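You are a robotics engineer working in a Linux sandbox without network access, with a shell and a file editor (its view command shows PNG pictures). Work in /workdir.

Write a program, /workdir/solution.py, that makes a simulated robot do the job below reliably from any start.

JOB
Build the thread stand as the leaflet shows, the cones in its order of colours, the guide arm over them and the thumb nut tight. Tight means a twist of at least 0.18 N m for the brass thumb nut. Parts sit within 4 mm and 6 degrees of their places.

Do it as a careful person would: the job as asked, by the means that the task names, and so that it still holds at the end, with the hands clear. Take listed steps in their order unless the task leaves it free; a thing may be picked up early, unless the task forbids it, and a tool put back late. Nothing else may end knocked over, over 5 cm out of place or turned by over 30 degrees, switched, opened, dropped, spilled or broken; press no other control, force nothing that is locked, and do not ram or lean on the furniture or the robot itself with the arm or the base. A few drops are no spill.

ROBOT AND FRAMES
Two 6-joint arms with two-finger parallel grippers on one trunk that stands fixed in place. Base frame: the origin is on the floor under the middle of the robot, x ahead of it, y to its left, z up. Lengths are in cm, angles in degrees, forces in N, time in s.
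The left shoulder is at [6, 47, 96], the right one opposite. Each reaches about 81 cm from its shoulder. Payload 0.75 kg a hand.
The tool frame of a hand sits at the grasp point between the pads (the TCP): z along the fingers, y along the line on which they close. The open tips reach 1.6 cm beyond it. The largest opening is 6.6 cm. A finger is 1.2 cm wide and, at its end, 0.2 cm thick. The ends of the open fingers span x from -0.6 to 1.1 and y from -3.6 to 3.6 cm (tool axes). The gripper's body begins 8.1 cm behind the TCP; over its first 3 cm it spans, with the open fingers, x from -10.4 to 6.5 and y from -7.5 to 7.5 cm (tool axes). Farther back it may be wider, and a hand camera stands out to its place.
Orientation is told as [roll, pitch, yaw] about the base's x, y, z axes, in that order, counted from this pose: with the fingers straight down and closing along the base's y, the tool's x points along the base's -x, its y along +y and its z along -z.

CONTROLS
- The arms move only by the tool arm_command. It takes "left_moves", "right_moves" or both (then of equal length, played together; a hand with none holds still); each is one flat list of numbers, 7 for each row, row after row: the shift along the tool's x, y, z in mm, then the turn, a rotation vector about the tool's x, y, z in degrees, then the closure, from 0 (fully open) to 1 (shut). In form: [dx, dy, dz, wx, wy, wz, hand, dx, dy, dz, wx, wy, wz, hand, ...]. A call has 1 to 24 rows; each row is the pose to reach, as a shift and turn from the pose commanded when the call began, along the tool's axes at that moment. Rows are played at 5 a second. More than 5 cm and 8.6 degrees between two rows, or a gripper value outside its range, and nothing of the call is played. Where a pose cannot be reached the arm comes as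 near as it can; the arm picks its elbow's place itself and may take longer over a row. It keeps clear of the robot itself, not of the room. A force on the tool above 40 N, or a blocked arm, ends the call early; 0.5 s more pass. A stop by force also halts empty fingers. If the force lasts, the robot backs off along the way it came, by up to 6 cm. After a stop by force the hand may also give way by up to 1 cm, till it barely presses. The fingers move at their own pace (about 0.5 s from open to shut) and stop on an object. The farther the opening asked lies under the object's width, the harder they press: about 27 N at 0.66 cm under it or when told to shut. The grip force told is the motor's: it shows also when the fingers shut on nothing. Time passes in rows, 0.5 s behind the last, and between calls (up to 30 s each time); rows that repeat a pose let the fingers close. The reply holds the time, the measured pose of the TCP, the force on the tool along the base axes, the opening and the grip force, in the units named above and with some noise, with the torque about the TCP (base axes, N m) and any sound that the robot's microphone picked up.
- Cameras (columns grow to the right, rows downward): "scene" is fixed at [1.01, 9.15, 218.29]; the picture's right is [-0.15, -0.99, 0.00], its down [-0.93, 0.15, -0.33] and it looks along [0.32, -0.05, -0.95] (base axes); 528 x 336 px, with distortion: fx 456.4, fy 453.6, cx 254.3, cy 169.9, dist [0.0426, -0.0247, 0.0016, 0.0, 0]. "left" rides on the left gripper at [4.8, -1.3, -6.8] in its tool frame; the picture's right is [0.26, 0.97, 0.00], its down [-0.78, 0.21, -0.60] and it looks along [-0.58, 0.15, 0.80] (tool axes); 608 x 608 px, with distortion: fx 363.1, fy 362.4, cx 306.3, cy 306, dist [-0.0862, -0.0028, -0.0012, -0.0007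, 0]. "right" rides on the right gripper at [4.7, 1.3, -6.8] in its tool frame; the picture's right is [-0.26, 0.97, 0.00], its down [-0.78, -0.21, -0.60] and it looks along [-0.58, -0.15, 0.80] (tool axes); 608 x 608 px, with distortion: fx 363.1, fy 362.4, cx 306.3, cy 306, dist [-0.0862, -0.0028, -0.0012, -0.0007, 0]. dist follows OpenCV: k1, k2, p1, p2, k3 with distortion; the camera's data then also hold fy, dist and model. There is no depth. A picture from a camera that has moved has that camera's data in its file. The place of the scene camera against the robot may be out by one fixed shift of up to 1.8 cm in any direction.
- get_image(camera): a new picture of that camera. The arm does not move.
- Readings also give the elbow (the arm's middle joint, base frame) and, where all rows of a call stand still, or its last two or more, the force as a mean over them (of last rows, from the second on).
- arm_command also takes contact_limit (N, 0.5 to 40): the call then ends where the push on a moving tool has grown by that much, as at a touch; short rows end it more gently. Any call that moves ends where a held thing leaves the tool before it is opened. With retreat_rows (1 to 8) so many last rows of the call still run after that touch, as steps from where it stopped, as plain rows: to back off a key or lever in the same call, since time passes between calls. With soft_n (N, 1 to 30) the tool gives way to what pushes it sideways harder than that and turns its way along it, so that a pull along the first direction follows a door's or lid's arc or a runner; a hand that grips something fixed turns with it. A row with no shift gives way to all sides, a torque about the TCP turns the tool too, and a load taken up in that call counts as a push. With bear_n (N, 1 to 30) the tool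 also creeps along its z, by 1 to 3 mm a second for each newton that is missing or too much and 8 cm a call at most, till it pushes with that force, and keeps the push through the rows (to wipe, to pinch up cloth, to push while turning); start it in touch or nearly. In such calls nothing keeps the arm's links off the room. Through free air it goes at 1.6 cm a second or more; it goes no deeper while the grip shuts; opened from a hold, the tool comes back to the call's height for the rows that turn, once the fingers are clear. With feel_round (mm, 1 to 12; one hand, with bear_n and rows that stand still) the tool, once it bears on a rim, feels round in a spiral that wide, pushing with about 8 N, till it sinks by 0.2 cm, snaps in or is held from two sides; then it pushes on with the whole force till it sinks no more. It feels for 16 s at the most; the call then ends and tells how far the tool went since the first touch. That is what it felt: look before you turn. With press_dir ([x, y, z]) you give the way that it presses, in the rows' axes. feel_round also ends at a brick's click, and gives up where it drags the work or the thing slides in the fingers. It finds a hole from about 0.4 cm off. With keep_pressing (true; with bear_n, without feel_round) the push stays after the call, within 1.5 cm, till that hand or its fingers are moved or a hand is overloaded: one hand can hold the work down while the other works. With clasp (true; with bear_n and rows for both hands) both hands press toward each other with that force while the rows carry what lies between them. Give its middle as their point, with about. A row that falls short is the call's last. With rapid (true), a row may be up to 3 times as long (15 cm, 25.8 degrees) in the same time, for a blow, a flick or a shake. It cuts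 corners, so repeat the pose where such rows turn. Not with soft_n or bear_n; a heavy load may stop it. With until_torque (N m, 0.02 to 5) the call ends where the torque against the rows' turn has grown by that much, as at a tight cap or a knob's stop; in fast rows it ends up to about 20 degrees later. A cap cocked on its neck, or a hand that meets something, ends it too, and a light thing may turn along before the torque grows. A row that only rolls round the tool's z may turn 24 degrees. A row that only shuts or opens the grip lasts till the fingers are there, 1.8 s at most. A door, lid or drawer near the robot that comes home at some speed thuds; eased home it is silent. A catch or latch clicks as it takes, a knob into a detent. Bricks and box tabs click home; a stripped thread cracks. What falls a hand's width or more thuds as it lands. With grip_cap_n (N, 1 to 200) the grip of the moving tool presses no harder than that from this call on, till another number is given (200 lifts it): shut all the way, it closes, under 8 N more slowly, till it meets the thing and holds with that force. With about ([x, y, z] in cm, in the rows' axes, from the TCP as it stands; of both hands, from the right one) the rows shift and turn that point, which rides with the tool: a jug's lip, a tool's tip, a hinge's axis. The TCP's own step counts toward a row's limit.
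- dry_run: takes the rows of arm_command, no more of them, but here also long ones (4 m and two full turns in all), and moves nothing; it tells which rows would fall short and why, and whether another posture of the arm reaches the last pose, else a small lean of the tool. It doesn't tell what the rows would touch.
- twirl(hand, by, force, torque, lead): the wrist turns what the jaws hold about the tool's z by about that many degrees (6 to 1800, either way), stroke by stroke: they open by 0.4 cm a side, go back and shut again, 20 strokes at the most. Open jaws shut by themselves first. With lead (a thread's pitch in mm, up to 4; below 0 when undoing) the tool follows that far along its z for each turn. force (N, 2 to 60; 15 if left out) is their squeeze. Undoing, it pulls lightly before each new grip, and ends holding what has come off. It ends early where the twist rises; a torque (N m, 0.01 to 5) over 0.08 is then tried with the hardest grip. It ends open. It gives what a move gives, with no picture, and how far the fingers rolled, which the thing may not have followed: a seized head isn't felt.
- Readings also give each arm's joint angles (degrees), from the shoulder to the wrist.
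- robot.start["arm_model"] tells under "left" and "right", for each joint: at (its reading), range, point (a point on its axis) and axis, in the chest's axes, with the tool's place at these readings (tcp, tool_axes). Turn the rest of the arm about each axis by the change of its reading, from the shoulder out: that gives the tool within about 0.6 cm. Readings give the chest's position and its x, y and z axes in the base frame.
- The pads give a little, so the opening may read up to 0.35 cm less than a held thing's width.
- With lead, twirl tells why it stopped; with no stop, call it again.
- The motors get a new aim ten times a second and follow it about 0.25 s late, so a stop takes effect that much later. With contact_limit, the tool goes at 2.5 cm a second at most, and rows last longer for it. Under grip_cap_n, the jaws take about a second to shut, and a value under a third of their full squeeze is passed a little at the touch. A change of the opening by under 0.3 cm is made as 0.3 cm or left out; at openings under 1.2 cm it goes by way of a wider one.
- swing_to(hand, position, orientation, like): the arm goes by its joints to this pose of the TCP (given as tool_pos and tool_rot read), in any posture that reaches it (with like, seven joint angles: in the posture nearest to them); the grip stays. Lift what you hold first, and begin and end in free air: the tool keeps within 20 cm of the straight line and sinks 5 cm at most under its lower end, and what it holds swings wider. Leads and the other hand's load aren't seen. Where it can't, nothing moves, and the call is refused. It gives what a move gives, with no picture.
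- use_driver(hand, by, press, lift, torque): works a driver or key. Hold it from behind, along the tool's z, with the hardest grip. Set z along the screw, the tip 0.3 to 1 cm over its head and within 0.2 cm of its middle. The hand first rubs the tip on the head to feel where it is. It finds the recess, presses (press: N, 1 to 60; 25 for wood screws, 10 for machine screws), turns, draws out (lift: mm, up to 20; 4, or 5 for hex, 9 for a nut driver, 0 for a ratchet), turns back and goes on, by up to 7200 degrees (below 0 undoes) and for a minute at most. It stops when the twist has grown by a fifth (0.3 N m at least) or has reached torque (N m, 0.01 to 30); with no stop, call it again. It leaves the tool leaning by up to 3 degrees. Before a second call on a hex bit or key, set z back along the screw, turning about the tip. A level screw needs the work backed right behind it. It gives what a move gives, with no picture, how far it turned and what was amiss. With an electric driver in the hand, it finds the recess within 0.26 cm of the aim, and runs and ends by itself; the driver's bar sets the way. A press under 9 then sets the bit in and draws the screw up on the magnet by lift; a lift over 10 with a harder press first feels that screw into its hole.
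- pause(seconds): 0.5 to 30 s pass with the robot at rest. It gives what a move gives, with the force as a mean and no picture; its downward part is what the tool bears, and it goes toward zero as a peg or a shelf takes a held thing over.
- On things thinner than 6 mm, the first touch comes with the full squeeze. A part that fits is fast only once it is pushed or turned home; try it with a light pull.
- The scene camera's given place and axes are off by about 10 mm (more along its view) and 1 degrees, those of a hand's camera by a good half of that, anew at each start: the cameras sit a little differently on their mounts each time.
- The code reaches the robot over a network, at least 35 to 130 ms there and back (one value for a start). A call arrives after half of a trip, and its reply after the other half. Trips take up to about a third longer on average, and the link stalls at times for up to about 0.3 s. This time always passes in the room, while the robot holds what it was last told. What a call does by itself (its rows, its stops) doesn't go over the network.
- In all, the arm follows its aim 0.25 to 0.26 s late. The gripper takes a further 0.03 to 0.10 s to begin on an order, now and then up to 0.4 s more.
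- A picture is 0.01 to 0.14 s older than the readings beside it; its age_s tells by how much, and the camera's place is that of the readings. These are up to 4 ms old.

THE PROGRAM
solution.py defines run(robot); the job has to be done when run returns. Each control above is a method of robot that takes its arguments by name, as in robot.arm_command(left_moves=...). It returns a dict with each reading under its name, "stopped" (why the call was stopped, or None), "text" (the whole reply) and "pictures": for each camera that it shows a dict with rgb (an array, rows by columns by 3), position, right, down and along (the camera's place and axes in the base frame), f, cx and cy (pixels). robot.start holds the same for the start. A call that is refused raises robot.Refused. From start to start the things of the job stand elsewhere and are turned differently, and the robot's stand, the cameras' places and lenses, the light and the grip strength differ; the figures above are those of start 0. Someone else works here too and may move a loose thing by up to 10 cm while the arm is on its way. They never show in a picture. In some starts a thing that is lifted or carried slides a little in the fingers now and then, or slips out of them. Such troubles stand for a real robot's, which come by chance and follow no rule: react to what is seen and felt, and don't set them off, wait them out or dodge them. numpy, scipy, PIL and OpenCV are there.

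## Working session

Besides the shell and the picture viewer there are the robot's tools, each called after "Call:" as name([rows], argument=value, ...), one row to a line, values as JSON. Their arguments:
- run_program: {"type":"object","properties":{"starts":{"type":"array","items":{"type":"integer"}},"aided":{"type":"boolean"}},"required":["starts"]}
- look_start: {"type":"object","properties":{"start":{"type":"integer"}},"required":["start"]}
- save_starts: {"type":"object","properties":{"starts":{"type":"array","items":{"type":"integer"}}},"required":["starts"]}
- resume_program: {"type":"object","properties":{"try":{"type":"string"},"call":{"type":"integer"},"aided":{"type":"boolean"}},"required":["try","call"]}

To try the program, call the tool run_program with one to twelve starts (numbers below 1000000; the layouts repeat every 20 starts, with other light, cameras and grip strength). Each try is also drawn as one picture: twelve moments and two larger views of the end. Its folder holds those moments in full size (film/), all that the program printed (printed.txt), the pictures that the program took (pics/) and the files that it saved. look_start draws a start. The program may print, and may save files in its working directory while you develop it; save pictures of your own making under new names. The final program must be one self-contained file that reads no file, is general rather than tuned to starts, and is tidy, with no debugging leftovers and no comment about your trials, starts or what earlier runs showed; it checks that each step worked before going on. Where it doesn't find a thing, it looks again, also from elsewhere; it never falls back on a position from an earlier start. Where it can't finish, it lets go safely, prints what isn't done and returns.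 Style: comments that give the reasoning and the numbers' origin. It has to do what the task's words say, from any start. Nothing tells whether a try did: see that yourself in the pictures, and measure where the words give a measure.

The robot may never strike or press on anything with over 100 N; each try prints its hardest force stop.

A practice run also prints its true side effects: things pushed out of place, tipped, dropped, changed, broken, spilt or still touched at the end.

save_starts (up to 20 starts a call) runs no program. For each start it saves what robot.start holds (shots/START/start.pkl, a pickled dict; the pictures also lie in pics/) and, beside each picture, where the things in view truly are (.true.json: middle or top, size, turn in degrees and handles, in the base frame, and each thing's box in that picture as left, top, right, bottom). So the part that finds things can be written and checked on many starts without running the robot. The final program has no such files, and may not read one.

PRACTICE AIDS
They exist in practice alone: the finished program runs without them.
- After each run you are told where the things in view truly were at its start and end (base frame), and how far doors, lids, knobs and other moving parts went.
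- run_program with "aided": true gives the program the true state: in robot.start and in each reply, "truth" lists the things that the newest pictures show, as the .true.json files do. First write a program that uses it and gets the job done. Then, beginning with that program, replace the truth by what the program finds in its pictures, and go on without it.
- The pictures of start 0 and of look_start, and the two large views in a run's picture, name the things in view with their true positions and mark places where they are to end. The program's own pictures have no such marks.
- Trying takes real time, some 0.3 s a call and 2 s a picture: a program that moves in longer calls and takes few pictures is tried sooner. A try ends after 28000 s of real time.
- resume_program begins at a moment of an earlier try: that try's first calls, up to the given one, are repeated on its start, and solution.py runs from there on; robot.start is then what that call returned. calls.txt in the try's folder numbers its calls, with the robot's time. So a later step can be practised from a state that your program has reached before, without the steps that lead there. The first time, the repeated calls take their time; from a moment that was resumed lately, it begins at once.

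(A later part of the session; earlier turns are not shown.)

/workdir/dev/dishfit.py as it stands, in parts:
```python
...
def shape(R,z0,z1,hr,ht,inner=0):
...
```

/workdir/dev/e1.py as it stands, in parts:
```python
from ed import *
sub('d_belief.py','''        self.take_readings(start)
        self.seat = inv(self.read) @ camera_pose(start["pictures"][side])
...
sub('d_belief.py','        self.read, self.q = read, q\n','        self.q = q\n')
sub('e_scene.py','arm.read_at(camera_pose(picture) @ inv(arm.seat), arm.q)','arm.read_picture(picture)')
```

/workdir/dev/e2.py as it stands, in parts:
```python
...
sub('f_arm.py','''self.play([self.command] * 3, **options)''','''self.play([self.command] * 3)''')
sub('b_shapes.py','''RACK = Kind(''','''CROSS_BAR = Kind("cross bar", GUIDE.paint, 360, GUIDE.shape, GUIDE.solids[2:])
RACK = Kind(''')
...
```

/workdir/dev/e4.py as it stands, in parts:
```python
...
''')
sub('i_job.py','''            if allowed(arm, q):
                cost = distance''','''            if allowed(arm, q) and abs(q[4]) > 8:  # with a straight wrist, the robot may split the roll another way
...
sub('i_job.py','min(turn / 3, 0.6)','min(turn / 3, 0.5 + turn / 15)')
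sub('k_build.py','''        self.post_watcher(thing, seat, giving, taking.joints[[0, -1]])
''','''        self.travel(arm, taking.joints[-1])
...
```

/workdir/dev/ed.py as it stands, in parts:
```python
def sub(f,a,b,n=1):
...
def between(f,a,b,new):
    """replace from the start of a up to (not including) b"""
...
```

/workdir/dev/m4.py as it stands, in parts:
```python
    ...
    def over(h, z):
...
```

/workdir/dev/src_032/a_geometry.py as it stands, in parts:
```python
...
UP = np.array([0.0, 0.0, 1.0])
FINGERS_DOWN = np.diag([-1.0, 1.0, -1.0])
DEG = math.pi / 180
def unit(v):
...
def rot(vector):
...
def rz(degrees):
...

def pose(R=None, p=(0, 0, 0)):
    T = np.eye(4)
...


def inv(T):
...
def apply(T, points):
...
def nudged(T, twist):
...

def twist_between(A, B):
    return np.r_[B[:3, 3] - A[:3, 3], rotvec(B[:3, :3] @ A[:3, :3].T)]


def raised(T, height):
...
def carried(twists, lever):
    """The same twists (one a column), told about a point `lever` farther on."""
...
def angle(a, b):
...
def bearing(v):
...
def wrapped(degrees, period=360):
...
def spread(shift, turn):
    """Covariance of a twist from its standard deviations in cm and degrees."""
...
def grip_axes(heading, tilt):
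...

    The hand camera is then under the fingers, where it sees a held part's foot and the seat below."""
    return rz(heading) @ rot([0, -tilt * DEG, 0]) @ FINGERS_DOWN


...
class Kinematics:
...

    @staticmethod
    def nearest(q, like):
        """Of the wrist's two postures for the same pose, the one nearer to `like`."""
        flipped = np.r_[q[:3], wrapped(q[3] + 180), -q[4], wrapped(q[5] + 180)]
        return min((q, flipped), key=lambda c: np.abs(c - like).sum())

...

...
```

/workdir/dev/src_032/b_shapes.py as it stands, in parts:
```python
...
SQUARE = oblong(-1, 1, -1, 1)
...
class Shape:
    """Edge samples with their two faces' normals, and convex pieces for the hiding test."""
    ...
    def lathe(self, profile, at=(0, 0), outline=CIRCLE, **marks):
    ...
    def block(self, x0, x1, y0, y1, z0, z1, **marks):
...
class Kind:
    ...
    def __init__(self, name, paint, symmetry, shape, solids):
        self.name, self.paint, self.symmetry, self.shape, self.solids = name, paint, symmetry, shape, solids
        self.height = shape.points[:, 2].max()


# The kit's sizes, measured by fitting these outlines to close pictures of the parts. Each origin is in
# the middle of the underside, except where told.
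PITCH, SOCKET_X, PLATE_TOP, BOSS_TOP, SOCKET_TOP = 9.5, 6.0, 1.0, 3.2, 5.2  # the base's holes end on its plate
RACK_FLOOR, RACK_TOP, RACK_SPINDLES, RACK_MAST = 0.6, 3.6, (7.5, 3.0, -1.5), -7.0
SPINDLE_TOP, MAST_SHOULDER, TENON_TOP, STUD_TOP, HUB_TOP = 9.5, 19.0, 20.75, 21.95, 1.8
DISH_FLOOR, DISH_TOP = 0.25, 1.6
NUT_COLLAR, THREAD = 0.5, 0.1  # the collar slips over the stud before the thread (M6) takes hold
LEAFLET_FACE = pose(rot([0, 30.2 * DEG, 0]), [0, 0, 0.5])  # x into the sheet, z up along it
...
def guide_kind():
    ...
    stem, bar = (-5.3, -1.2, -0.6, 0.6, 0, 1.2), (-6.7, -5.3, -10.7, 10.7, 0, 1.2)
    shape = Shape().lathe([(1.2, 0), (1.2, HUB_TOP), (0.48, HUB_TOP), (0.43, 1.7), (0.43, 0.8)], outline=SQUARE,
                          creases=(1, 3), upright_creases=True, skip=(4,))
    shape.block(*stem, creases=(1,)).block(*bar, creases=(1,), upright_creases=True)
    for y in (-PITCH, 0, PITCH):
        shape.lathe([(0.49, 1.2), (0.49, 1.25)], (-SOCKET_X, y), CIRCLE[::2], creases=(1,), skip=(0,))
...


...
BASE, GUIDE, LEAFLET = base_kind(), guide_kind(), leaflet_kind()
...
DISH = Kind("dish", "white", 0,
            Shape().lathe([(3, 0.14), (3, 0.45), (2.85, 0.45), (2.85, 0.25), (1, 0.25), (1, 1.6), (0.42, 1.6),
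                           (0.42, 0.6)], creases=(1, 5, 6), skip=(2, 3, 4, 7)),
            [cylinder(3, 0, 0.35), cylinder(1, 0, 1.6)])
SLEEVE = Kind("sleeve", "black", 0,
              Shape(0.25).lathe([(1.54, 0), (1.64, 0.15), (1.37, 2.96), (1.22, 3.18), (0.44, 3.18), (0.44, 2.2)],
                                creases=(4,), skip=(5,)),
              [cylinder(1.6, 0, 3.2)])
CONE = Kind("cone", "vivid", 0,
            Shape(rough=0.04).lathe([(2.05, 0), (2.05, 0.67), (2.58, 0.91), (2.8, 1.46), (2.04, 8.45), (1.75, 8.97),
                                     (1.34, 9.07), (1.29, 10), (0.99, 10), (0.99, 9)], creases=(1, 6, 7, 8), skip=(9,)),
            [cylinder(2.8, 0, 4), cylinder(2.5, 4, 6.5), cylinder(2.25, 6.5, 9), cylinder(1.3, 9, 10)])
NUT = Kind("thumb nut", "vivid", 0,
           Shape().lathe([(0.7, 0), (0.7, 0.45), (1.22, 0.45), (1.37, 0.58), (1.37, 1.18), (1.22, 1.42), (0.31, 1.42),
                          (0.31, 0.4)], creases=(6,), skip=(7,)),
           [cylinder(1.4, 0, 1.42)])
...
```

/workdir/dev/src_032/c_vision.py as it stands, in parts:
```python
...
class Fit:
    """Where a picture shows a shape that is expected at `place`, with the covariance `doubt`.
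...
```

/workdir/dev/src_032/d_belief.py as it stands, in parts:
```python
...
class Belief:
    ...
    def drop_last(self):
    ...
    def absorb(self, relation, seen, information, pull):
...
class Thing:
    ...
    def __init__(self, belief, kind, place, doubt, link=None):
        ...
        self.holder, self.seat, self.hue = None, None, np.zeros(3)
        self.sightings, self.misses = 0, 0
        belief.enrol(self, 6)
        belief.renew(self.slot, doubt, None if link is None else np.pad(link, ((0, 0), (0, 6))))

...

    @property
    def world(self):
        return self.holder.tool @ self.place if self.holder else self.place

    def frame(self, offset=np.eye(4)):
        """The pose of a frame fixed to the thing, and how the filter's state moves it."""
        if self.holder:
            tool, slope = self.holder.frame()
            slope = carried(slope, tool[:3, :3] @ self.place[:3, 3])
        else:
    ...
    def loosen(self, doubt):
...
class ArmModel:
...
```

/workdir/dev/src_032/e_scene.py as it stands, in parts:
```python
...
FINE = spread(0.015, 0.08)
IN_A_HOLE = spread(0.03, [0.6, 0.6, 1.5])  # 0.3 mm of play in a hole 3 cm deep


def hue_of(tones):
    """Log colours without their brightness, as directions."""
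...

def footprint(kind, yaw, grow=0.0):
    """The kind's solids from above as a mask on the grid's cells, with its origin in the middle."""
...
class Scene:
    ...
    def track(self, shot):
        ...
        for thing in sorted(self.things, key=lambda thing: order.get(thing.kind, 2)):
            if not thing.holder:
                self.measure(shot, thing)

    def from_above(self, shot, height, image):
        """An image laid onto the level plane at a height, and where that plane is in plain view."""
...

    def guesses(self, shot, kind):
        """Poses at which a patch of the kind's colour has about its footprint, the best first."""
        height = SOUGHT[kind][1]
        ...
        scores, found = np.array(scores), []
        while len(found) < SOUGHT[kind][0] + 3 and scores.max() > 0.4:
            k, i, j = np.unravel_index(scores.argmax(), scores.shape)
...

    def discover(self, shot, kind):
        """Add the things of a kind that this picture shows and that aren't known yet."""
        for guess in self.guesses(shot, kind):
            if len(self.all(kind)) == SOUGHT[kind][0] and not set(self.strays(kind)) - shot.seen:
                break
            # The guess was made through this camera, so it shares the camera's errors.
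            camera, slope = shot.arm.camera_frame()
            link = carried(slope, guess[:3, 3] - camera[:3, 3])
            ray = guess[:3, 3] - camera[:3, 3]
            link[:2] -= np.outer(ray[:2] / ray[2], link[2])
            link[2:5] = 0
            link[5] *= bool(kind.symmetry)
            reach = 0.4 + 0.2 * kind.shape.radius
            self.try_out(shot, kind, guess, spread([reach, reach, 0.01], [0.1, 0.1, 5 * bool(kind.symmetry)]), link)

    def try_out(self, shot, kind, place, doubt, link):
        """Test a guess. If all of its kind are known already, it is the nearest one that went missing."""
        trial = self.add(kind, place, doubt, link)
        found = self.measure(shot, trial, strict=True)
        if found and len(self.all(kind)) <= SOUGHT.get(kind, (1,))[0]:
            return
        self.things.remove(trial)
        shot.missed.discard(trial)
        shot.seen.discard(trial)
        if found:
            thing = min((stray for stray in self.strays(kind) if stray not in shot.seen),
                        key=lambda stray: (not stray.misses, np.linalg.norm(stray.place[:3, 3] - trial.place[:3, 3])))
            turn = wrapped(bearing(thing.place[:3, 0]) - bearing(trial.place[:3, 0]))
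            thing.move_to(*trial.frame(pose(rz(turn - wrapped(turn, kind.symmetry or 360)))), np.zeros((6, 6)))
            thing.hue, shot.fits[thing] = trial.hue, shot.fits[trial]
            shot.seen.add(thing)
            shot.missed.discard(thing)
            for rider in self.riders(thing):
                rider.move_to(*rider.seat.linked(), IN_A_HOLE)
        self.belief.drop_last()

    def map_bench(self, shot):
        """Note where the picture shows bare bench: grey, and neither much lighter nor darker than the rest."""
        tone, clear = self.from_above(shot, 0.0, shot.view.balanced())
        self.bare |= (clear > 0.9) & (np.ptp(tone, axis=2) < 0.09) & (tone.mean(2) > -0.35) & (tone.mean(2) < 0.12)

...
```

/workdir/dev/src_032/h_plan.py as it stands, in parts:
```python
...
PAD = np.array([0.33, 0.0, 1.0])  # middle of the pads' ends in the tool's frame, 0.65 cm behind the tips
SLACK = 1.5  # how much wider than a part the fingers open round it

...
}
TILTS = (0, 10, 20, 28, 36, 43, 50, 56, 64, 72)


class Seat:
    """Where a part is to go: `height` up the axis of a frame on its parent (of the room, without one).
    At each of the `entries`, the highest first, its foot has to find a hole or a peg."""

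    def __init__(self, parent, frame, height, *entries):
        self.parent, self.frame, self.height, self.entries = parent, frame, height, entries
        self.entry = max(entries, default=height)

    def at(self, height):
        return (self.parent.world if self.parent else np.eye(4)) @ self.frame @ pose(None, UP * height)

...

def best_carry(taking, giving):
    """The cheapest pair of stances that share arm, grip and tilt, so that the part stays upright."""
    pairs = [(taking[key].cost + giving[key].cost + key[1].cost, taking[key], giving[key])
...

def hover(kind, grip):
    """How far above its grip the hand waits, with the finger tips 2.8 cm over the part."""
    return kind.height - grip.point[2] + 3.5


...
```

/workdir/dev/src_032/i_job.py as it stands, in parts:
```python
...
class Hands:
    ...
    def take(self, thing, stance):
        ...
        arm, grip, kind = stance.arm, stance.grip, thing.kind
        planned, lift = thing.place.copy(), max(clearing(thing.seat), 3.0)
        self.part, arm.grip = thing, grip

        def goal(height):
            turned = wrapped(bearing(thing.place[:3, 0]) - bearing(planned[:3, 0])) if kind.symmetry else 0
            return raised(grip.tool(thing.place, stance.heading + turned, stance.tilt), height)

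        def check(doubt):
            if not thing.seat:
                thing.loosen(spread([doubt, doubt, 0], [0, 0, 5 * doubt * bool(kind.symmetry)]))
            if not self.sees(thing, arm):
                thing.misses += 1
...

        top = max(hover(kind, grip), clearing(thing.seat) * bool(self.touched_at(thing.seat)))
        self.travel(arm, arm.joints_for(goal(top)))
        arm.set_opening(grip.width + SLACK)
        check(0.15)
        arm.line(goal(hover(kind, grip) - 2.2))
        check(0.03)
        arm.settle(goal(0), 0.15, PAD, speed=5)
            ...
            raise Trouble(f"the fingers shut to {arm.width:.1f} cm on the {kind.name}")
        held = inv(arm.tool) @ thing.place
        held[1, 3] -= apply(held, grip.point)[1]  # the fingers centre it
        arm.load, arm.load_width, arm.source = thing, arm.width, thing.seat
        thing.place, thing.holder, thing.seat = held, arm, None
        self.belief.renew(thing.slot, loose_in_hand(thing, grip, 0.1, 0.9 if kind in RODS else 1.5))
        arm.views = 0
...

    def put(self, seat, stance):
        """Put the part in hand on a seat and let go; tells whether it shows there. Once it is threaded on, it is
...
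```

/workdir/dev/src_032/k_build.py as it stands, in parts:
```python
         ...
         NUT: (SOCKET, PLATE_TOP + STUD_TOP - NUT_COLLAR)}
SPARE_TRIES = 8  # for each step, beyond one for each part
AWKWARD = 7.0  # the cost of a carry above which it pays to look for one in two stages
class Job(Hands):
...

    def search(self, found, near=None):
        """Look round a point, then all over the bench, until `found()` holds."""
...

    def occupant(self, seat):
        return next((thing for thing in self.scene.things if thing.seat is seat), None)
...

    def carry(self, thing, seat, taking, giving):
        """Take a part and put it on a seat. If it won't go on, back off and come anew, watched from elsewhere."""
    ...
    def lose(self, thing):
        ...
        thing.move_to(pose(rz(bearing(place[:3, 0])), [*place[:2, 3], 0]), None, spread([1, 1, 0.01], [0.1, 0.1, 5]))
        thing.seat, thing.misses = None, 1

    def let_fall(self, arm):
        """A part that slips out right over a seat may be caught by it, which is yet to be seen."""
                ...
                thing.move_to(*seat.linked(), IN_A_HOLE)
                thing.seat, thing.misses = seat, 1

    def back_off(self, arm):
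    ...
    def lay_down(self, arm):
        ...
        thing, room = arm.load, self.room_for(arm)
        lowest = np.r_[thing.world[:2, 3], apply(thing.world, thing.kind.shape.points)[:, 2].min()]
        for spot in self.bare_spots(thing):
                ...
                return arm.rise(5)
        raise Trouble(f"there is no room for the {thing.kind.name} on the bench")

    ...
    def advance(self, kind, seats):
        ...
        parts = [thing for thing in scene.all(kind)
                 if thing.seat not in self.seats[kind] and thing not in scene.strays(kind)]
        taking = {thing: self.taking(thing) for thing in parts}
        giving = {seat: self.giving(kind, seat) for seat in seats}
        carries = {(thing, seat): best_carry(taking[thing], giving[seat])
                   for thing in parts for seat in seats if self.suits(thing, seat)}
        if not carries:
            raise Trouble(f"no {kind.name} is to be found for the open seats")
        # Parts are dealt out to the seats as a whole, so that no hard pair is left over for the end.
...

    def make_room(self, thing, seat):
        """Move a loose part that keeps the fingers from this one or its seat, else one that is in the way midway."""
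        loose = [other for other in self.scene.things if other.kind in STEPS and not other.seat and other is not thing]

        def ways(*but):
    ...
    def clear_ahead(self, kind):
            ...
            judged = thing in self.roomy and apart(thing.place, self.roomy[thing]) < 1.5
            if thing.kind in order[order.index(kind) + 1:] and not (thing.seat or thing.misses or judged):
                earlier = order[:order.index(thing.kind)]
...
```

```bash
cd /workdir/dev; cat ed.py; cat mk.sh; sed -n 1,200p dbg.py; cat sim.py
```

```text
def sub(f,a,b,n=1):
    p='/workdir/src/'+f if f[1]=='_' else '/workdir/dev/'+f
    s=open(p).read(); assert s.count(a)>=1,(f,a); assert n==0 or s.count(a)==n,(f,a,s.count(a)); open(p,'w').write(s.replace(a,b))
def between(f,a,b,new):
    """replace from the start of a up to (not including) b"""
    p='/workdir/src/'+f; s=open(p).read(); i=s.index(a); j=s.index(b,i+1) if b else len(s); open(p,'w').write(s[:i]+new+s[j:])
#!/bin/bash
cat /workdir/src/*.py /workdir/dev/dbg.py /workdir/dev/$1.py > /workdir/solution.py; python -m py_compile /workdir/solution.py
import pickle, time, traceback, os
np.set_printoptions(precision=2, suppress=True, linewidth=200)
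LOG = open("dbg.txt", "w")
def say(*a): print(*a, file=LOG, flush=True)
class Rec:
    def __init__(self, robot):
        self._r = robot; self.start = robot.start; self.Refused = robot.Refused; self.pics = 0
        self.log = [("start", {}, self._strip(robot.start))]
    def _strip(self, r):
        r = dict(r)
        if r.get("pictures"): r["pictures"] = {c: {k: v for k, v in p.items() if k != "rgb"} for c, p in r["pictures"].items()}
        return r
    def __getattr__(self, name):
        f = getattr(self._r, name)
        def call(**kw):
            try: r = f(**kw)
            except self.Refused as e:
                self.log.append((name, kw, {"refused": str(e)})); say("REFUSED", name, e); raise
            self.log.append((name, kw, self._strip(r)))
            if r.get("stopped"): say("STOPPED", r["stopped"])
            snd = [l for l in r.get("text", "").splitlines() if "sound" in l.lower() or "heard" in l.lower()]
            if snd: say("SOUND", snd)
            return r
        return call
REC = [None]
BASE_CALL = [0]
def nth(): return sum("refused" not in l[2] for l in REC[0].log) - 1 + BASE_CALL[0]
def wrap(cls, name, before=None, after=None):
    f = getattr(cls, name)
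    def g(self, *a, **k):
        if before: before(self, *a, **k)
        try: r = f(self, *a, **k)
        except Trouble as e:
            if not getattr(e, "told", 0): e.told = 1; say("TROUBLE in", name, nth(), type(e).__name__, e)
            raise
        if after: after(self, r, *a, **k)
        return r
    setattr(cls, name, g)
def tag(t): return t if isinstance(t, str) else t.kind.name[:4] + str(t.slot.start // 6 - 8)
def dbg_overlay(shot):
    im = shot.view.rgb.astype(np.uint8)
    for t, f in shot.fits.items():
        if not hasattr(f, "edges"): continue
        ok = t in shot.seen or t == "fingers"
        for p, s in list(zip(f.edges.motion(f.place)[0], f.edges.support))[::2]:
            cv2.circle(im, tuple(np.round(p * 8).astype(int)), 5, ((0, 255, 0) if s > .4 else (255, 0, 0)) if ok else (0, 120, 255), -1, cv2.LINE_AA, 3)
    return np.ascontiguousarray(im[::-1, ::-1, ::-1])
SHOTS, LAST = [0], []
def after_take_in(sc, r, shot):
    LAST[:] = LAST[-1:] + [(shot, SHOTS[0] + 1)]
    SHOTS[0] += 1; cv2.imwrite("o%03d.jpg" % SHOTS[0], dbg_overlay(shot), [cv2.IMWRITE_JPEG_QUALITY, 88])
    if not shot.arm.load and not any(a.load for a in sc.arms) or shot.missed: say("    o%d %s" % (SHOTS[0], shot.arm.side[0]), " ".join("%s%s %.2f/%.2f/%.0f/%.1f" % ("+" if t in shot.seen else "-", tag(t), f.support, f.contrast, f.blur, getattr(f, "surprise", 9))
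        for t, f in shot.fits.items() if t != "fingers" and f.in_view and t in sc.things and (t.holder or t in shot.missed or (t in shot.seen and f.surprise > 3.5))))
wrap(Scene, "take_in", after=after_take_in)
def state(arm):
    r = [l[2] for l in REC[0].log[-4:] if "clock" in l[2] and arm.side + "_width" in l[2]]
    r = r[-1] if r else None
    return "" if r is None else "t%.0f F%s M%s w%.2f g%.0f" % (r["clock"], r[arm.side + "_wrist_force"], r[arm.side + "_torque"], r[arm.side + "_width"], r[arm.side + "_grasp_force"])
def after_line(arm, r, goal, *a, **k):
    m = arm.miss(goal, arm.load.place[:3, 3] if arm.load else PAD); say("   #%d line %s z%.1f miss" % (nth(), arm.side[0], goal[2, 3]), m[:3], m[3:] / DEG, state(arm))
wrap(Arm, "line", after=after_line)
wrap(Arm, "swing", after=lambda arm, r, q, *a: say("   #%d swing %s" % (nth(), arm.side[0]), np.round(q), "miss", arm.q - q))
wrap(Arm, "set_opening", after=lambda arm, r, w, **k: say("   #%d open %s %.1f" % (nth(), arm.side[0], w), state(arm)))
def after_check(job, r, arm, *a, **k):
    t = arm.load; ax = t.place[:3, 2]
    for sh, n in LAST[-2:]:
        if t in sh.fits: cv2.imwrite("o%03d.jpg" % n, dbg_overlay(sh), [cv2.IMWRITE_JPEG_QUALITY, 88])
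    say("   held #%d" % nth(), " ".join("o%d%s%s%.2f/%.0f/%.1f" % (n, sh.arm.side[0], "+" if t in sh.seen else "-", sh.fits[t].support, getattr(sh.fits[t], "blur", 0), sh.fits[t].surprise) for sh, n in LAST[-2:] if t in sh.fits), apply(t.place, arm.grip.point), "pitch %.1f roll %.1f" % (math.degrees(math.atan2(-ax[0], -ax[2])), math.degrees(math.asin(ax[1]))), "sd", np.sqrt(np.diag(job.belief.cov)[t.slot][:3]))
wrap(Hands, "check_load", after=after_check)
wrap(Hands, "offset", after=lambda job, r, t, s: say("   offset", r[0], "lean %.1f" % r[1], "yaw %.1f" % wrapped(bearing((inv(s.at(0)) @ t.world)[:3, 0]), t.kind.symmetry or 1e-9), "entry %.2f height %.2f" % (s.entry, s.height)))
wrap(Hands, "take", before=lambda job, t, s, *a, **k: say("TAKE #%d" % nth(), tag(t), t.place[:3, 3], s.arm.side, "tilt", s.tilt, "heading %.0f" % s.heading, "grip", s.grip.point, "cost %.1f" % s.cost, "cpu %.0f" % time.process_time()))
wrap(Hands, "put", before=lambda job, seat, s, *a, **k: say("PUT #%d" % nth(), seat.place[:3, 3], "heading %.0f" % s.heading, "cost %.1f" % s.cost, "watcher", bool(job.watcher)))
wrap(Scene, "grant_jump", after=lambda sc, r, shots, t, j: r and say("JUMP #%d" % nth(), tag(t)))
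wrap(Hands, "watch_anew", before=lambda job, seat, s: say("ANEW #%d" % nth(), job.blind_side(s.arm.load, seat)), after=lambda job, r, seat, s: say("   now", job.blind_side(s.arm.load, seat), bool(job.watcher)))
wrap(Hands, "line_up", before=lambda job, seat, s, h, aside: say("  LINEUP #%d" % nth(), aside))
for _n in ("enter", "travel"): wrap(Hands, _n)
def _ck(job, kind): job.call("pause", seconds=0.5); checkpoint(kind.name.split()[-1], job); say("HUES", job.scene.leaflet_hues, [unit(c.hue + 1e-9) for c in job.scene.all(CONE)]) if kind is SPINDLE else None
wrap(Job, "install", before=_ck)
def _tg(job): job.call("pause", seconds=0.5); checkpoint("tighten", job)
wrap(Job, "tighten", before=_tg)
_build = Job.build
def _b(job):
    try: _build(job)
    except Trouble: raise
    except Exception as e:
        say("CRASH", repr(e), " < ".join("%s:%d" % (f.name, f.lineno) for f in traceback.extract_tb(e.__traceback__)[::-1] if f.name != "g")); raise
Job.build = _b
wrap(Job, "lose", before=lambda job, t: say("LOSE", tag(t), t.world[:3, 3]))
wrap(Job, "best_relay", after=lambda job, r, t, *a, **k: say("RELAY", tag(t), t.place[:3, 3], "%.1f" % r[0], r[1] and r[1].place[:3, 3]))
wrap(Thing, "move_to", before=lambda t, p, *a: None if t.holder else say("MOVED", tag(t), t.place[:3, 3], p[:3, 3]))
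TW = []
wrap(Spanner, "turn_to", after=lambda sp, r, *a: TW.append(r))
def _true_nut():
    for n, k, r in REC[0].log[::-1]:
        t = [t for t in r.get("truth") or [] if "nut" in t["name"]]
        g = [t["yaw"] + 90 for t in r.get("truth") or [] if "guide" in t["name"]]
        if t: return t[0]["yaw"], t[0]["centre"], g
wrap(Spanner, "stroke", after=lambda sp, r, first, idle: say("STROKE #%d" % nth(), first, "firm" if r else "    ", "gap %.2f" % sp.gap, np.array([t - i for t, i in zip(TW, idle[first:])]), "z%.2f" % sp.arm.miss(sp.at(sp.heading), PAD)[2], _true_nut()))
wrap(Spanner, "grip_at", after=lambda sp, r, m: (TW.clear(), say("   gripped #%d" % nth(), sp.arm.miss(sp.at(m), PAD)[:3])))
wrap(Spanner, "look", after=lambda sp, r: say("   look #%d skew %.1f" % (nth(), sp.hands.skew(sp.guide)), _true_nut(), sp.arm.miss(sp.at(sp.heading), PAD)[:3]))
wrap(Spanner, "straighten", after=lambda sp, r: r and say("SLACKENED #%d" % nth()))
wrap(Spanner, "screw_down", before=lambda sp: say("SPANNER", sp.arm.side, sp.tilt, sp.marks))
wrap(Hands, "stir", before=lambda job, seat, s, h: say("  STIR #%d %.2f" % (nth(), h)))
real_run = run
def main(robot): real_run(robot)
_print = print
def print(*a, **k):
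    if "file" not in k: say("PRINT #%d" % nth(), *a); _print("#%d" % nth(), *a)
    else: _print(*a, **k)
def run(robot):
    REC[0] = Rec(robot)
    try: main(REC[0])
    except Exception as e:
        tb = " < ".join("%s:%d" % (f.name, f.lineno) for f in traceback.extract_tb(e.__traceback__)[::-1] if f.name != "g")
        say("CRASH", repr(e), tb); print("CRASH", repr(e), tb)
    finally:
        pickle.dump(REC[0].log, open("log.pkl", "wb")); say("END calls", nth(), "pics", SHOTS[0], "cpu %.0f" % time.process_time(), "rss", __import__("resource").getrusage(0).ru_maxrss // 1024)
wrap(Hands, "look", before=lambda job, *a: [sh.view.maps.clear() for sh, n in LAST])
class _P(pickle.Pickler):
    def persistent_id(self, o):
        if isinstance(o, Kind): return ("kind", [k for k, v in globals().items() if v is o and k.isupper()][0])
        if isinstance(o, Grip):
            for k, gs in GRIPS.items():
                if o in gs: return ("grip", self.persistent_id(k)[1], gs.index(o))
        if isinstance(o, Rec): return ("robot",)
        if isinstance(o, type) and o.__module__ == __name__: return ("cls", o.__name__)
class _U(pickle.Unpickler):
    def persistent_load(self, p):
        return REC[0] if p[0] == "robot" else GRIPS[globals()[p[1]]][p[2]] if p[0] == "grip" else globals()[p[1]]
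def checkpoint(name, *objs):
    with open("ck_%s.pkl" % name, "wb") as f: _P(f).dump(objs)
    say("CHECKPOINT", name, "call", nth())
def restore(path, call): BASE_CALL[0] = call; return _U(open(path, "rb")).load()
os.makedirs("snap", exist_ok=True)
SEAT = [None]
def _snap(job, arm, watcher=None, *a, **k):
    if "line" in arm.__dict__: return
    with open("snap/%d.pkl" % nth(), "wb") as f: _P(f).dump((job, arm, watcher, a, k, SEAT[0], SHOTS[0]))
wrap(Hands, "check_load", before=_snap)
wrap(Hands, "put", before=lambda job, seat, *a, **k: SEAT.__setitem__(0, seat))
wrap(Hands, "take", before=lambda job, *a, **k: SEAT.__setitem__(0, None))
"""Planner-only simulation from a post-survey checkpoint. usage: sim.py seed0 seed1 [layouts]; seed 0 = no perturbation"""
from lib import *
CK={int(d.split('start')[1])%20:os.path.basename(d)+'/ck_spindle.pkl' for d in sorted(glob.glob('/workdir/runs/028_*')+glob.glob('/workdir/runs/030_*'))}
OUT=[]; G={}
import lib
def print(*a): OUT.append(" ".join(map(str,a)))
lib.print=print
def _play(s,commands):
    s.command=commands[-1]; q=s.q
    for _ in range(3): q=s.command-s.band(q,s.way)
    s.q=q; s.width=s.grip.width-0.1 if s.closure>0.99 else s.opening
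def _swing(s,q,splits=3): s.command,s.way=s.swing_command(q,s.q); s.q=q; s.synced=True
Arm.play,Arm.swing,Arm.learn=_play,_swing,lambda *a:None
Arm.settle=lambda s,goal,*a,**k: s.line(goal)
class FS: pass
def _look(job,*arms):
    f=FS(); f.seen=set(job.scene.things)
    for t in job.scene.things:
        t.sightings+=1
        if t in G.get('moved',{}): t.place=G['moved'].pop(t)
        t.misses=0
    return [f]
Hands.look=_look; Hands.check_load=lambda *a,**k:None; Hands.blind_side=lambda *a: np.array([.01,0,0])
def disturb(job,thing):
    rng=G['rng']
    for _ in range(200):
        p=pose(None,rz(rng.uniform(0,360))[:,0]*rng.uniform(3,10))@thing.place@pose(rz(rng.uniform(-20,20)))
        pts=apply(p,thing.kind.shape.points[::3])
        if pts[:,0].min()>24.5 and pts[:,1].max()<36 and pts[:,1].min()>-42 and Room(job.scene,[thing]).distances(np.c_[pts,np.zeros(len(pts))]).min()>1.0:
            G['moved']={thing:p}; print('MOVED',thing.kind.name,thing.place[:2,3].round(),p[:2,3].round()); return
_take=Hands.take
def take(job,thing,st):
    if not thing.seat:
        G['n']-=1
        if G['n']==0: disturb(job,thing)
    G['takes']+=1; G['worst']=max(G['worst'],st.cost); _take(job,thing,st)
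Hands.take=take
_put=Hands.put
def put(job,seat,st):
    G['worst']=max(G['worst'],st.cost)
    if not seat.parent: print('relay',st.arm.load.kind.name,seat.place[:2,3].round())
    if not job.watcher and seat.parent: print('unwatched',st.arm.load.kind.name)
    return _put(job,seat,st)
Hands.put=put
def sim(layout,seed):
    job,=unpickle(CK[layout]); OUT.clear(); t0=time.process_time()
    G.update(rng=np.random.default_rng(100*seed+layout),takes=0,worst=0,moved={}); G['n']=G['rng'].integers(1,12) if seed else -1
    if seed:
        for a in job.arms: a.errors[a.ZEROS]+=G['rng'].normal(0,[.7,.7,.7,2,2,2])
    ok='ok  '
    try:
        for kind in STEPS: job.install(kind)
        Spanner(job,job.scene.one(NUT))
    except Trouble as t: ok='FAIL'; print(t)
    msgs=[m for i,m in enumerate(OUT) if m not in OUT[:i]]
    sys.stdout.write('%s L%d s%d takes %d worst %.1f cpu %.0f | %s\n'%(ok,layout,seed,G['takes'],G['worst'],time.process_time()-t0,'; '.join(msgs))); sys.stdout.flush()
    return job
if __name__=='__main__':
    for seed in range(int(sys.argv[1]),int(sys.argv[2])):
        for layout in list(map(int,sys.argv[3:])) or range(20): sim(layout,seed)
```

```bash
cd /workdir/dev; cat > /tmp/e.py <<'EOF'
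from ed import *
sub('a_geometry.py','''def pose(R=None, p=(0, 0, 0)):''','''def tipped(heading, lean):
    """Axes that are turned to a heading, with z leaning that way from upright (degrees)."""
    return rz(heading) @ rot([0, lean * DEG, 0])


def pose(R=None, p=(0, 0, 0)):''')
sub('a_geometry.py','''    return rz(heading) @ rot([0, -tilt * DEG, 0]) @ FINGERS_DOWN''','''    return tipped(heading, -tilt) @ FINGERS_DOWN''')
sub('a_geometry.py','''def twist_between(A, B):''','''def turned_about(T, point, R):
    """The pose with the axes R that leaves a point of T's frame where it is."""
    return pose(R, apply(T, point) - R @ point)


def twist_between(A, B):''')
sub('b_shapes.py','''        self.height = shape.points[:, 2].max()
''','''        self.height = shape.points[:, 2].max()

    def heights(self, place):
        return apply(place, self.shape.points)[:, 2]

    def attitude(self, place):
        """The heading and the lean of a thing, as `tipped` takes them. The guide arm tips about its bar only."""
        heading = bearing(np.cross(place[:3, 1], UP) if self.symmetry else place[:3, 2])
        return heading, math.degrees(math.atan2(place[:3, 2] @ rz(heading)[:, 0], place[2, 2]))
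''')
sub('b_shapes.py','''    shape = Shape().lathe([(1.2, 0), (1.2, HUB_TOP), (0.48, HUB_TOP), (0.43, 1.7), (0.43, 0.8)], outline=SQUARE,
                          creases=(1, 3), upright_creases=True, skip=(4,))
    shape.block(*stem, creases=(1,)).block(*bar, creases=(1,), upright_creases=True)
''','''    shape = Shape().lathe([(0.48, 0), (1.2, 0), (1.2, HUB_TOP), (0.48, HUB_TOP), (0.43, 1.7), (0.43, 0.8)],
                          outline=SQUARE, creases=(0, 1, 2, 4), upright_creases=True, skip=(5,))
    shape.block(*stem, creases=(0, 1)).block(*bar, creases=(0, 1), upright_creases=True)
''')
sub('b_shapes.py','''            Shape().lathe([(3, 0.14), (3, 0.45), (2.85, 0.45), (2.85, 0.25), (1, 0.25), (1, 1.6), (0.42, 1.6),
                           (0.42, 0.6)], creases=(1, 5, 6), skip=(2, 3, 4, 7)),''','''            Shape().lathe([(0.42, 0.14), (3, 0.14), (3, 0.45), (2.85, 0.45), (2.85, 0.25), (1, 0.25), (1, 1.6),
                           (0.42, 1.6), (0.42, 0.6)], creases=(0, 2, 6, 7), skip=(3, 4, 5, 8)),''')
sub('b_shapes.py','''              Shape(0.25).lathe([(1.54, 0), (1.64, 0.15), (1.37, 2.96), (1.22, 3.18), (0.44, 3.18), (0.44, 2.2)],
                                creases=(4,), skip=(5,)),''','''              Shape(0.25).lathe([(0.44, 0), (1.54, 0), (1.64, 0.15), (1.37, 2.96), (1.22, 3.18), (0.44, 3.18),
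                                 (0.44, 2.2)], creases=(0, 5), skip=(6,)),''')
sub('b_shapes.py','''           Shape().lathe([(0.7, 0), (0.7, 0.45), (1.22, 0.45), (1.37, 0.58), (1.37, 1.18), (1.22, 1.42), (0.31, 1.42),
                          (0.31, 0.4)], creases=(6,), skip=(7,)),''','''           Shape().lathe([(0.4, 0), (0.7, 0), (0.7, 0.45), (1.22, 0.45), (1.37, 0.58), (1.37, 1.18), (1.22, 1.42),
                          (0.31, 1.42), (0.31, 0.4)], creases=(0, 1, 7), skip=(8,)),''')
sub('d_belief.py','''        self.sightings, self.misses = 0, 0
''','''        self.sightings, self.misses = 0, 0
        self.unsure = 0  # after a fall: how many close views have yet to agree on the way it lies
''')
sub('d_belief.py','''    def frame(self, offset=np.eye(4)):''','''    @property
    def middle(self):
        return apply(self.world, self.kind.shape.centre)

    @property
    def lean(self):
        return angle(self.world[:3, 2], UP)

    def frame(self, offset=np.eye(4)):''')

sub('e_scene.py','''def footprint(kind, yaw, grow=0.0):''','''def tumbling(kind, place, shift, turn):
    """The doubt of a part that may be shifted, and turned any way about its middle."""
    lever = carried(np.eye(6), -place[:3, :3] @ kind.shape.centre)
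    return lever @ spread(shift, turn) @ lever.T


def close_by(kind):
    """The distance within which a camera shows how a part lies: the thumb nut is then 50 pixels wide."""
    return 17 + 2 * kind.shape.radius


def footprint(kind, yaw, grow=0.0):''')
sub('e_scene.py','''            if not thing.holder:
                self.measure(shot, thing)

''','''            if thing.unsure and np.linalg.norm(thing.middle - shot.camera[:3, 3]) < close_by(thing.kind):
                self.review(shot, thing)
            elif not thing.holder:
                self.measure(shot, thing)

    def likeliest(self, shot, kind, place, but):
        """The best fit of a fallen part near a place. A round one is tried 45 degrees apart in every way."""
        if kind.symmetry:
            axes = [place[:3, :3] @ rot([math.pi, 0, 0])]
        else:
            axes = [tipped(heading, lean) for lean in range(0, 181, 45)
                    for heading in range(0, 360, 45 if lean % 180 else 360)]
        places = [place] + [turned_about(place, kind.shape.centre, R) for R in axes]
        screens, shift = self.screens(shot, but), 0.5 + 0.15 * kind.shape.radius
        fits = [Fit(shot.view, shot.camera, kind.shape, kind.paint, place, tumbling(kind, place, shift, 12), screens,
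                    self.rng) for place in places]
        return max(fits, key=lambda fit: fit.evidence)

    def review(self, shot, thing):
        """Take in a close view of a fallen part. If it shows the part to lie otherwise, the count begins anew."""
        fit = self.likeliest(shot, thing.kind, thing.place, [thing])
        plain = fit.support > 0.5 and fit.contrast > 0.3 and fit.share > 0.55
        if plain and (thing.unsure == VIEWS or angle(fit.place[:3, 2], thing.place[:3, 2]) > 20):
            thing.move_to(fit.place, None, tumbling(thing.kind, fit.place, 0.4, 6))
            thing.unsure = VIEWS
        if self.measure(shot, thing) and plain:
            thing.unsure -= 1
            if not thing.unsure:
                self.ground(thing)

    def ground(self, thing):
        """A part that reaches down to the bench, as near as two views can tell, lies on it."""
        lowest = pose(None, thing.kind.shape.points[thing.kind.heights(thing.place).argmin()])
        point = thing.place @ lowest
        if point[2, 3] < 0.4:
            flat = thing.lean < FLAT and not thing.kind.symmetry
            lean = np.cross(point[:3, 2], UP) * flat
            information = np.diag([0, 0, 600, 1e5 * flat, 1e5 * flat, 0])  # within 0.04 cm and 0.2 degrees
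            self.belief.absorb(lambda: thing.frame(lowest), nudged(point, np.r_[-point[2, 3] * UP, lean]), information,
                               np.zeros(6))

''')
sub('e_scene.py','''IN_A_HOLE = spread(0.03, [0.6, 0.6, 1.5])  # 0.3 mm of play in a hole 3 cm deep
''','''IN_A_HOLE = spread(0.03, [0.6, 0.6, 1.5])  # 0.3 mm of play in a hole 3 cm deep
VIEWS = 2  # that have to agree on how a fallen part lies
FLAT = 10  # degrees; a part that leans less counts as standing
''')
sub('e_scene.py','''    def guesses(self, shot, kind):
        """Poses at which a patch of the kind's colour has about its footprint, the best first."""''','''    def guesses(self, shot, kind, least):
        """Poses at which a patch of the kind's colour has about its footprint (scoring up to 1), the best first."""''')
sub('e_scene.py','''scores.max() > 0.4:''','''scores.max() > least:''')
between('e_scene.py','''    def discover(self, shot, kind):''','''    def map_bench''','''    def discover(self, shot, kind):
        """Add the things of a kind that this picture shows and that aren't known yet."""
        fallen = [stray for stray in self.strays(kind) if stray.unsure]
        for guess in self.guesses(shot, kind, 0.2 if fallen else 0.4):
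            if len(self.all(kind)) == SOUGHT[kind][0] and not set(self.strays(kind)) - shot.seen:
                break
            if set(fallen) - shot.seen:
                fit = self.likeliest(shot, kind, guess, fallen)
                if fit.support > 0.5:
                    self.try_out(shot, kind, fit.place, tumbling(kind, fit.place, 0.4, 6), None)
                continue
            # The guess was made through this camera, so it shares the camera's errors.
            camera, slope = shot.arm.camera_frame()
            link = carried(slope, guess[:3, 3] - camera[:3, 3])
            ray = guess[:3, 3] - camera[:3, 3]
            link[:2] -= np.outer(ray[:2] / ray[2], link[2])
            link[2:5] = 0
            link[5] *= bool(kind.symmetry)
            reach = 0.4 + 0.2 * kind.shape.radius
            self.try_out(shot, kind, guess, spread([reach, reach, 0.01], [0.1, 0.1, 5 * bool(kind.symmetry)]), link)

    def try_out(self, shot, kind, place, doubt, link):
        """Test a guess. If all of its kind are known already, it is the nearest one that went missing."""
        trial = self.add(kind, place, doubt, link)
        found = self.measure(shot, trial, strict=True)
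        if found and len(self.all(kind)) <= SOUGHT.get(kind, (1,))[0]:
            return
        self.things.remove(trial)
        shot.missed.discard(trial)
        shot.seen.discard(trial)
        if found:
            thing = min((stray for stray in self.strays(kind) if stray not in shot.seen),
                        key=lambda stray: (not stray.misses, np.linalg.norm(stray.place[:3, 3] - trial.place[:3, 3])))
            turn = wrapped(bearing(thing.place[:3, 0]) - bearing(trial.place[:3, 0]))
            thing.move_to(*trial.frame(pose(rz(turn - wrapped(turn, kind.symmetry or 360)))), np.zeros((6, 6)))
            thing.hue, thing.unsure, shot.fits[thing] = trial.hue, VIEWS * (link is None), shot.fits[trial]
            shot.seen.add(thing)
            shot.missed.discard(thing)
            for rider in self.riders(thing):
                rider.move_to(*rider.seat.linked(), IN_A_HOLE)
        self.belief.drop_last()

''')

sub('h_plan.py','''TILTS = (0, 10, 20, 28, 36, 43, 50, 56, 64, 72)
''','''TILTS = (0, 10, 20, 28, 36, 43, 50, 56, 64, 72)
# Grips for turning a fallen part over: the jaws close along the axis of the turn, and the finger tips have to
# clear the bench before and after it. That takes a grip of its own for a flat part that is upside down.
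HOLDS = {
    DISH: [Grip((0, 0, 0.3), 6.0)],
    SLEEVE: [Grip((0, 0, 1.6), 3.0)],
    CONE: [Grip((0, 0, 5.5), 4.7)],
    NUT: [Grip((0, 0, z), 2.74) for z in (0.4, 1.05)],
    GUIDE: [Grip((0, 0, z), 2.4, f) for z in (0.7, 1.1) for f in (0, 180)],
}
# The leans at which a part can be let go on the bench, by its outline. From the first one it ends upright.
RESTS = {DISH: (50, 150), SLEEVE: (0, 90, 180), CONE: (0, 96), NUT: (0, 90, 180), GUIDE: (0, -90, -174)}
''')
sub('h_plan.py','''def best_carry(taking, giving):
    """The cheapest pair of stances that share arm, grip and tilt, so that the part stays upright."""''','''def turning_stances(arms, room, kind, place):
    """The best stance at a part in any attitude for each arm, hold and tilt against the part's own axis.

    At the bench the hand's body leaves it tilts from -43 to 51 degrees. Those that are tried take in -41 and 49,
    which make a quarter turn between them."""
    heading, lean = kind.attitude(place)
    lean = next((rest for rest in (*RESTS[kind], 0, 180) if abs(wrapped(rest - lean)) < FLAT), lean)
    found, floor = {}, kind.heights(place).min()
    for arm, grip, against in itertools.product(arms, HOLDS[kind], range(-171, 180, 10)):
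        for facing in range(0, 360, 180 if lean % 180 else 20) if grip.facing is None else [grip.facing]:
            tilt = wrapped(against + (lean if facing else -lean))
            if abs(tilt) < 90 and apply(grip.tool(place, heading + facing, tilt), TIPS)[:, 2].min() > floor + 0.12:
                option = stance(arm, room, grip, place, heading + facing, tilt, hover(kind, grip, place))
                if option and option.cost <= found.get((arm, grip, against), option).cost:
                    found[arm, grip, against] = option
    return found


def best_carry(taking, giving):
    """The cheapest pair of stances that share arm, grip and tilt against the part."""''')
sub('h_plan.py','''def hover(kind, grip):
    """How far above its grip the hand waits, with the finger tips 2.8 cm over the part."""
    return kind.height - grip.point[2] + 3.5
''','''def hover(kind, grip, place=np.eye(4)):
    """How far above its grip the hand waits, with the finger tips 2.8 cm over the part."""
    return kind.heights(place).max() - apply(place, grip.point)[2] + 3.5
''')
sub('h_plan.py','''SLACK = 1.5''','''TIPS = np.array([[-0.16, 0.0, 1.65], [0.83, 0.0, 1.65]])  # the corners of those ends
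SLACK = 1.5''')

sub('i_job.py','''        planned, lift = thing.place.copy(), max(clearing(thing.seat), 3.0)
        self.part, arm.grip = thing, grip

        def goal(height):
            turned = wrapped(bearing(thing.place[:3, 0]) - bearing(planned[:3, 0])) if kind.symmetry else 0
            return raised(grip.tool(thing.place, stance.heading + turned, stance.tilt), height)

        def check(doubt):
            if not thing.seat:
                thing.loosen(spread([doubt, doubt, 0], [0, 0, 5 * doubt * bool(kind.symmetry)]))
''','''        planned, lift, over = thing.place.copy(), max(clearing(thing.seat), 3.0), hover(kind, grip, thing.place)
        directed = bool(kind.symmetry) or FLAT < thing.lean < 180 - FLAT
        self.part, arm.grip = thing, grip

        def goal(height):
            turned = wrapped(kind.attitude(thing.place)[0] - kind.attitude(planned)[0]) * directed
            return raised(grip.tool(thing.place, stance.heading + turned, stance.tilt), height)

        def check(doubt):
            if not thing.seat:
                thing.loosen(spread([doubt, doubt, 0], [0, 0, 5 * doubt * directed]))
''')
sub('i_job.py','''        top = max(hover(kind, grip), clearing(thing.seat) * bool(self.touched_at(thing.seat)))
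        self.travel(arm, arm.joints_for(goal(top)))
        arm.set_opening(grip.width + SLACK)
        check(0.15)
        arm.line(goal(hover(kind, grip) - 2.2))
''','''        self.travel(arm, arm.joints_for(goal(max(over, clearing(thing.seat) * bool(self.touched_at(thing.seat))))))
        arm.set_opening(grip.width + SLACK)
        check(0.15)
        arm.line(goal(over - 2.2))
''')
sub('i_job.py','''        held = inv(arm.tool) @ thing.place
        held[1, 3] -= apply(held, grip.point)[1]  # the fingers centre it
''','''        held = inv(arm.tool) @ thing.place
        held[1, 3] -= apply(held, grip.point)[1]  # the fingers centre it
        if not thing.seat:  # and square its axis, if it is free to turn
            held = turned_about(held, grip.point, rot(np.cross(held[:3, 2], unit(held[:3, 2] * [1, 0, 1]))) @ held[:3, :3])
''')
sub('i_job.py','''    def put(self, seat, stance):''','''    def lower(self, arm, tool):
        """Lower the part in hand to the bench with the tool's given axes and let go, whichever way up it then is."""
        thing = arm.load
        self.travel(arm, arm.joints_for(raised(tool, 3)))
        arm.settle(raised(tool, 0.7), 0.3, PAD, speed=5)
        arm.line(raised(tool, -0.15 - thing.kind.heights(tool @ thing.place).min()), speed=2, free=False)
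        arm.check_grip()
        arm.set_opening(arm.grip.width + SLACK)
        place, link = thing.frame()
        thing.move_to(place, link, tumbling(thing.kind, place, 0.2, 4))
        arm.load, thing.unsure = None, VIEWS
        arm.rise(hover(thing.kind, arm.grip, place), speed=8, free=True)

    def put(self, seat, stance):''')

between('k_build.py','''    def search(self, found, near=None):''','''    def occupant''','''    def search(self, found, near=None, distances=(25, 33)):
        """Look round a point, then all over the bench, until `found()` holds."""
        arms = [] if near is None else sorted(self.arms, key=lambda arm: np.linalg.norm(near - arm.kin.shoulder))
        for arm in 2 * arms:
            if not found():
                self.look_at(arm, [near], distances=distances, dips=(40, 60), anew=True)
        lookouts = self.lookouts()
        while not found() and next(lookouts, None):
            pass
        return found()

    def find(self, kind):
        """See to it that all things of a kind are accounted for. A part that doesn't turn up may have fallen over."""
        near = next((stray.middle for stray in self.scene.strays(kind)), None)
        found = self.search(lambda: self.scene.count(kind) == (len(STEPS[kind][0]) if kind in STEPS else 1), near)
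        for stray in self.scene.strays(kind):
            stray.unsure = VIEWS * (kind in RESTS)
        return found

    def size_up(self, thing):
        """Look at a fallen part from close by until it is clear how it lies."""
        distances = close_by(thing.kind) - np.array([5, 2])
        return self.search(lambda: not thing.unsure or thing.misses > 1, thing.middle, distances) and not thing.unsure

''')
sub('k_build.py','''    def carry(self, thing, seat, taking, giving):''','''    def stand_up(self, thing):
        """Take a lying part a stage nearer to standing, by the fewest stages; tells whether there is a way."""
        kind, room, spots = thing.kind, Room(self.scene, [thing]), list(self.bare_spots(thing))
        here, stages = turning_stances(self.arms, room, kind, thing.place), []

        def best_stage(start):
            """The cost to the end, the stances and the place of the best stage on from some stances."""
            carries = [(rest, *best_carry(start, there), place) for rest, place, there in stages]
            return min([(rest + cost, *stage) for rest, cost, *stage in carries], key=lambda stage: stage[0],
                       default=(np.inf, None, None, None))

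        for lean in RESTS[kind] if here else ():
            level = []
            for spot, turn in itertools.product(spots, range(0, 360, 30 if lean % 180 and not kind.symmetry else 360)):
                place = turned_about(spot.place, kind.shape.centre, spot.place[:3, :3] @ tipped(turn, lean))
                place = raised(place, -kind.heights(place).min())
                if room.distances(outline_balls(kind, place)).min() > 1:
                    there = turning_stances(self.arms, room, kind, place)
                    level.append((0 if lean == RESTS[kind][0] else best_stage(there)[0], place, there))
            stages += level
            cost, taking, giving, place = best_stage(here)
            if cost < np.inf:
                self.park(self.other(taking.arm))
                self.take(thing, taking)
                self.lower(giving.arm, giving.grip.tool(place, giving.heading, giving.tilt))
                return True
        return False

    def carry(self, thing, seat, taking, giving):''')
sub('k_build.py','''        thing.seat, thing.misses = None, 1

''','''        thing.seat, thing.misses, thing.unsure = None, 1, VIEWS * (thing.kind in RESTS)

''')
sub('k_build.py','''                thing.seat, thing.misses = seat, 1
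''','''                thing.seat, thing.misses, thing.unsure = seat, 1, 0
''')
between('k_build.py','''        lowest = np.r_[thing.world[:2, 3], apply''','''        raise Trouble(f"there is no room for''','''        lowest = np.r_[thing.middle[:2], thing.kind.heights(thing.world).min()]
        for spot in self.bare_spots(thing):
            tool = pose(None, spot.place[:3, 3] - lowest) @ arm.tool
            if all(allowed(arm, q) and room.gap(arm, q, arm.grip.width + SLACK, loaded=True, tips_low=True) > 0.3
                   for q in (arm.joints_for(raised(tool, height)) for height in (0, 5))):
                return self.lower(arm, tool)
''')
sub('k_build.py','''                 if thing.seat not in self.seats[kind] and thing not in scene.strays(kind)]
''','''                 if thing.seat not in self.seats[kind] and thing not in scene.strays(kind)]
        parts = [thing for thing in parts if self.size_up(thing)]
        lying = [thing for thing in parts if thing.lean > FLAT and not thing.seat]
        if any(map(self.stand_up, lying)):
            return
        parts = [thing for thing in parts if thing not in lying]
''')
sub('k_build.py','''            raise Trouble(f"no {kind.name} is to be found for the open seats")''','''            raise Trouble(f"the {kind.name} lies where no hand can stand it up" if lying else
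                          f"no {kind.name} is to be found for the open seats")''')
sub('k_build.py','''        loose = [other for other in self.scene.things if other.kind in STEPS and not other.seat and other is not thing]
''','''        loose = [other for other in self.scene.things if self.stands_loose(other) and other is not thing]
''')
sub('k_build.py','''            if thing.kind in order[order.index(kind) + 1:] and not (thing.seat or thing.misses or judged):''','''            if thing.kind in order[order.index(kind) + 1:] and self.stands_loose(thing) and not judged:''')
sub('k_build.py','''    def make_room(self, thing, seat):''','''    @staticmethod
    def stands_loose(thing):
        return thing.kind in STEPS and not (thing.seat or thing.misses or thing.unsure) and thing.lean < FLAT

    def make_room(self, thing, seat):''')
sub('k_build.py','SPARE_TRIES = 8  # for each step, beyond one for each part','SPARE_TRIES = 20  # for each step, beyond one for each part; a part that falls takes up to four')
EOF
./py /tmp/e.py; cat lib.py | head -40; awk 'length>120' ../src/*.py
```

```text
import glob,pickle,os,sys,time,json
from PIL import Image
SRC=sorted(glob.glob('/workdir/src/*.py'))
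for _f in SRC: exec(compile(open(_f).read(),_f,'exec'))
from mont import mont
np.set_printoptions(precision=2,suppress=True,linewidth=170)
def rundir(tag): return sorted(glob.glob(f'/workdir/runs/{tag}'+('' if 'start' in tag else '*')))[0]
def load(tag):
    d=rundir(tag); log=pickle.load(open(d+'/log.pkl','rb'))
    files=sorted(glob.glob(d+'/pics/*.png'),key=lambda f:int(os.path.basename(f).split('_')[0]))
    files=[f for f in files if not os.path.basename(f).startswith('000')]; k=0
    for c in log[0][2].get('pictures',{}): log[0][2]['pictures'][c]['file']=f'{d}/pics/000_{c}.png'
    for name,kw,r in log[1:]:
        for c,p in (r.get('pictures') or {}).items():
            if k<len(files): p['file']=files[k]
            k+=1
    return log
def withrgb(p):
    p=dict(p); p['rgb']=np.array(Image.open(p['file']).convert('RGB')); return p
def overlay(shot,scale=1,crop=None,extra=()):
    im=cv2.resize(shot.view.rgb.astype(np.uint8),None,fx=scale,fy=scale,interpolation=cv2.INTER_CUBIC)
    for t,f in shot.fits.items():
        if not hasattr(f,'edges'): continue
        ok=t in shot.seen or t=='fingers'
        for p,s in zip(f.edges.motion(f.place)[0],f.edges.support):
            cv2.circle(im,tuple(np.round(((p+.5)*scale-.5)*8).astype(int)),6,((0,255,0) if s>.4 else (255,0,0)) if ok else (0,120,255),-1,cv2.LINE_AA,3)
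    for P,c in extra:
        for p in shot.pixels(P): cv2.circle(im,tuple(np.round(((p+.5)*scale-.5)*8).astype(int)),6,c,-1,cv2.LINE_AA,3)
    im=im[::-1,::-1]
    if crop: im=im[int(crop[1]*scale):int(crop[3]*scale),int(crop[0]*scale):int(crop[2]*scale)]
    return np.ascontiguousarray(im)
NAMES={'spindle':SPINDLE,'cone dish':DISH,'tapered sleeve':SLEEVE,'overlock cone':CONE,'square mast':MAST,'brass thumb nut':NUT,'thread guide arm':GUIDE,'thread stand leaflet':LEAFLET}
def truth_places(truth):
    out=[]
    for t in truth:
        if t['name'] not in NAMES: continue
        k=NAMES[t['name']]; c=np.array(t['centre'][:2]+[t['foot_top_z'][0]-74]); R=np.eye(3)
        if k is GUIDE: R=rz(t['yaw']+90); c=c+R@[2.75,0,0]
        if k is LEAFLET: R=rz(t['yaw']+90); c=c-R@[9.65,0,0]
        out.append((k,pose(R,c)))
            held = turned_about(held, grip.point, rot(np.cross(held[:3, 2], unit(held[:3, 2] * [1, 0, 1]))) @ held[:3, :3])
```

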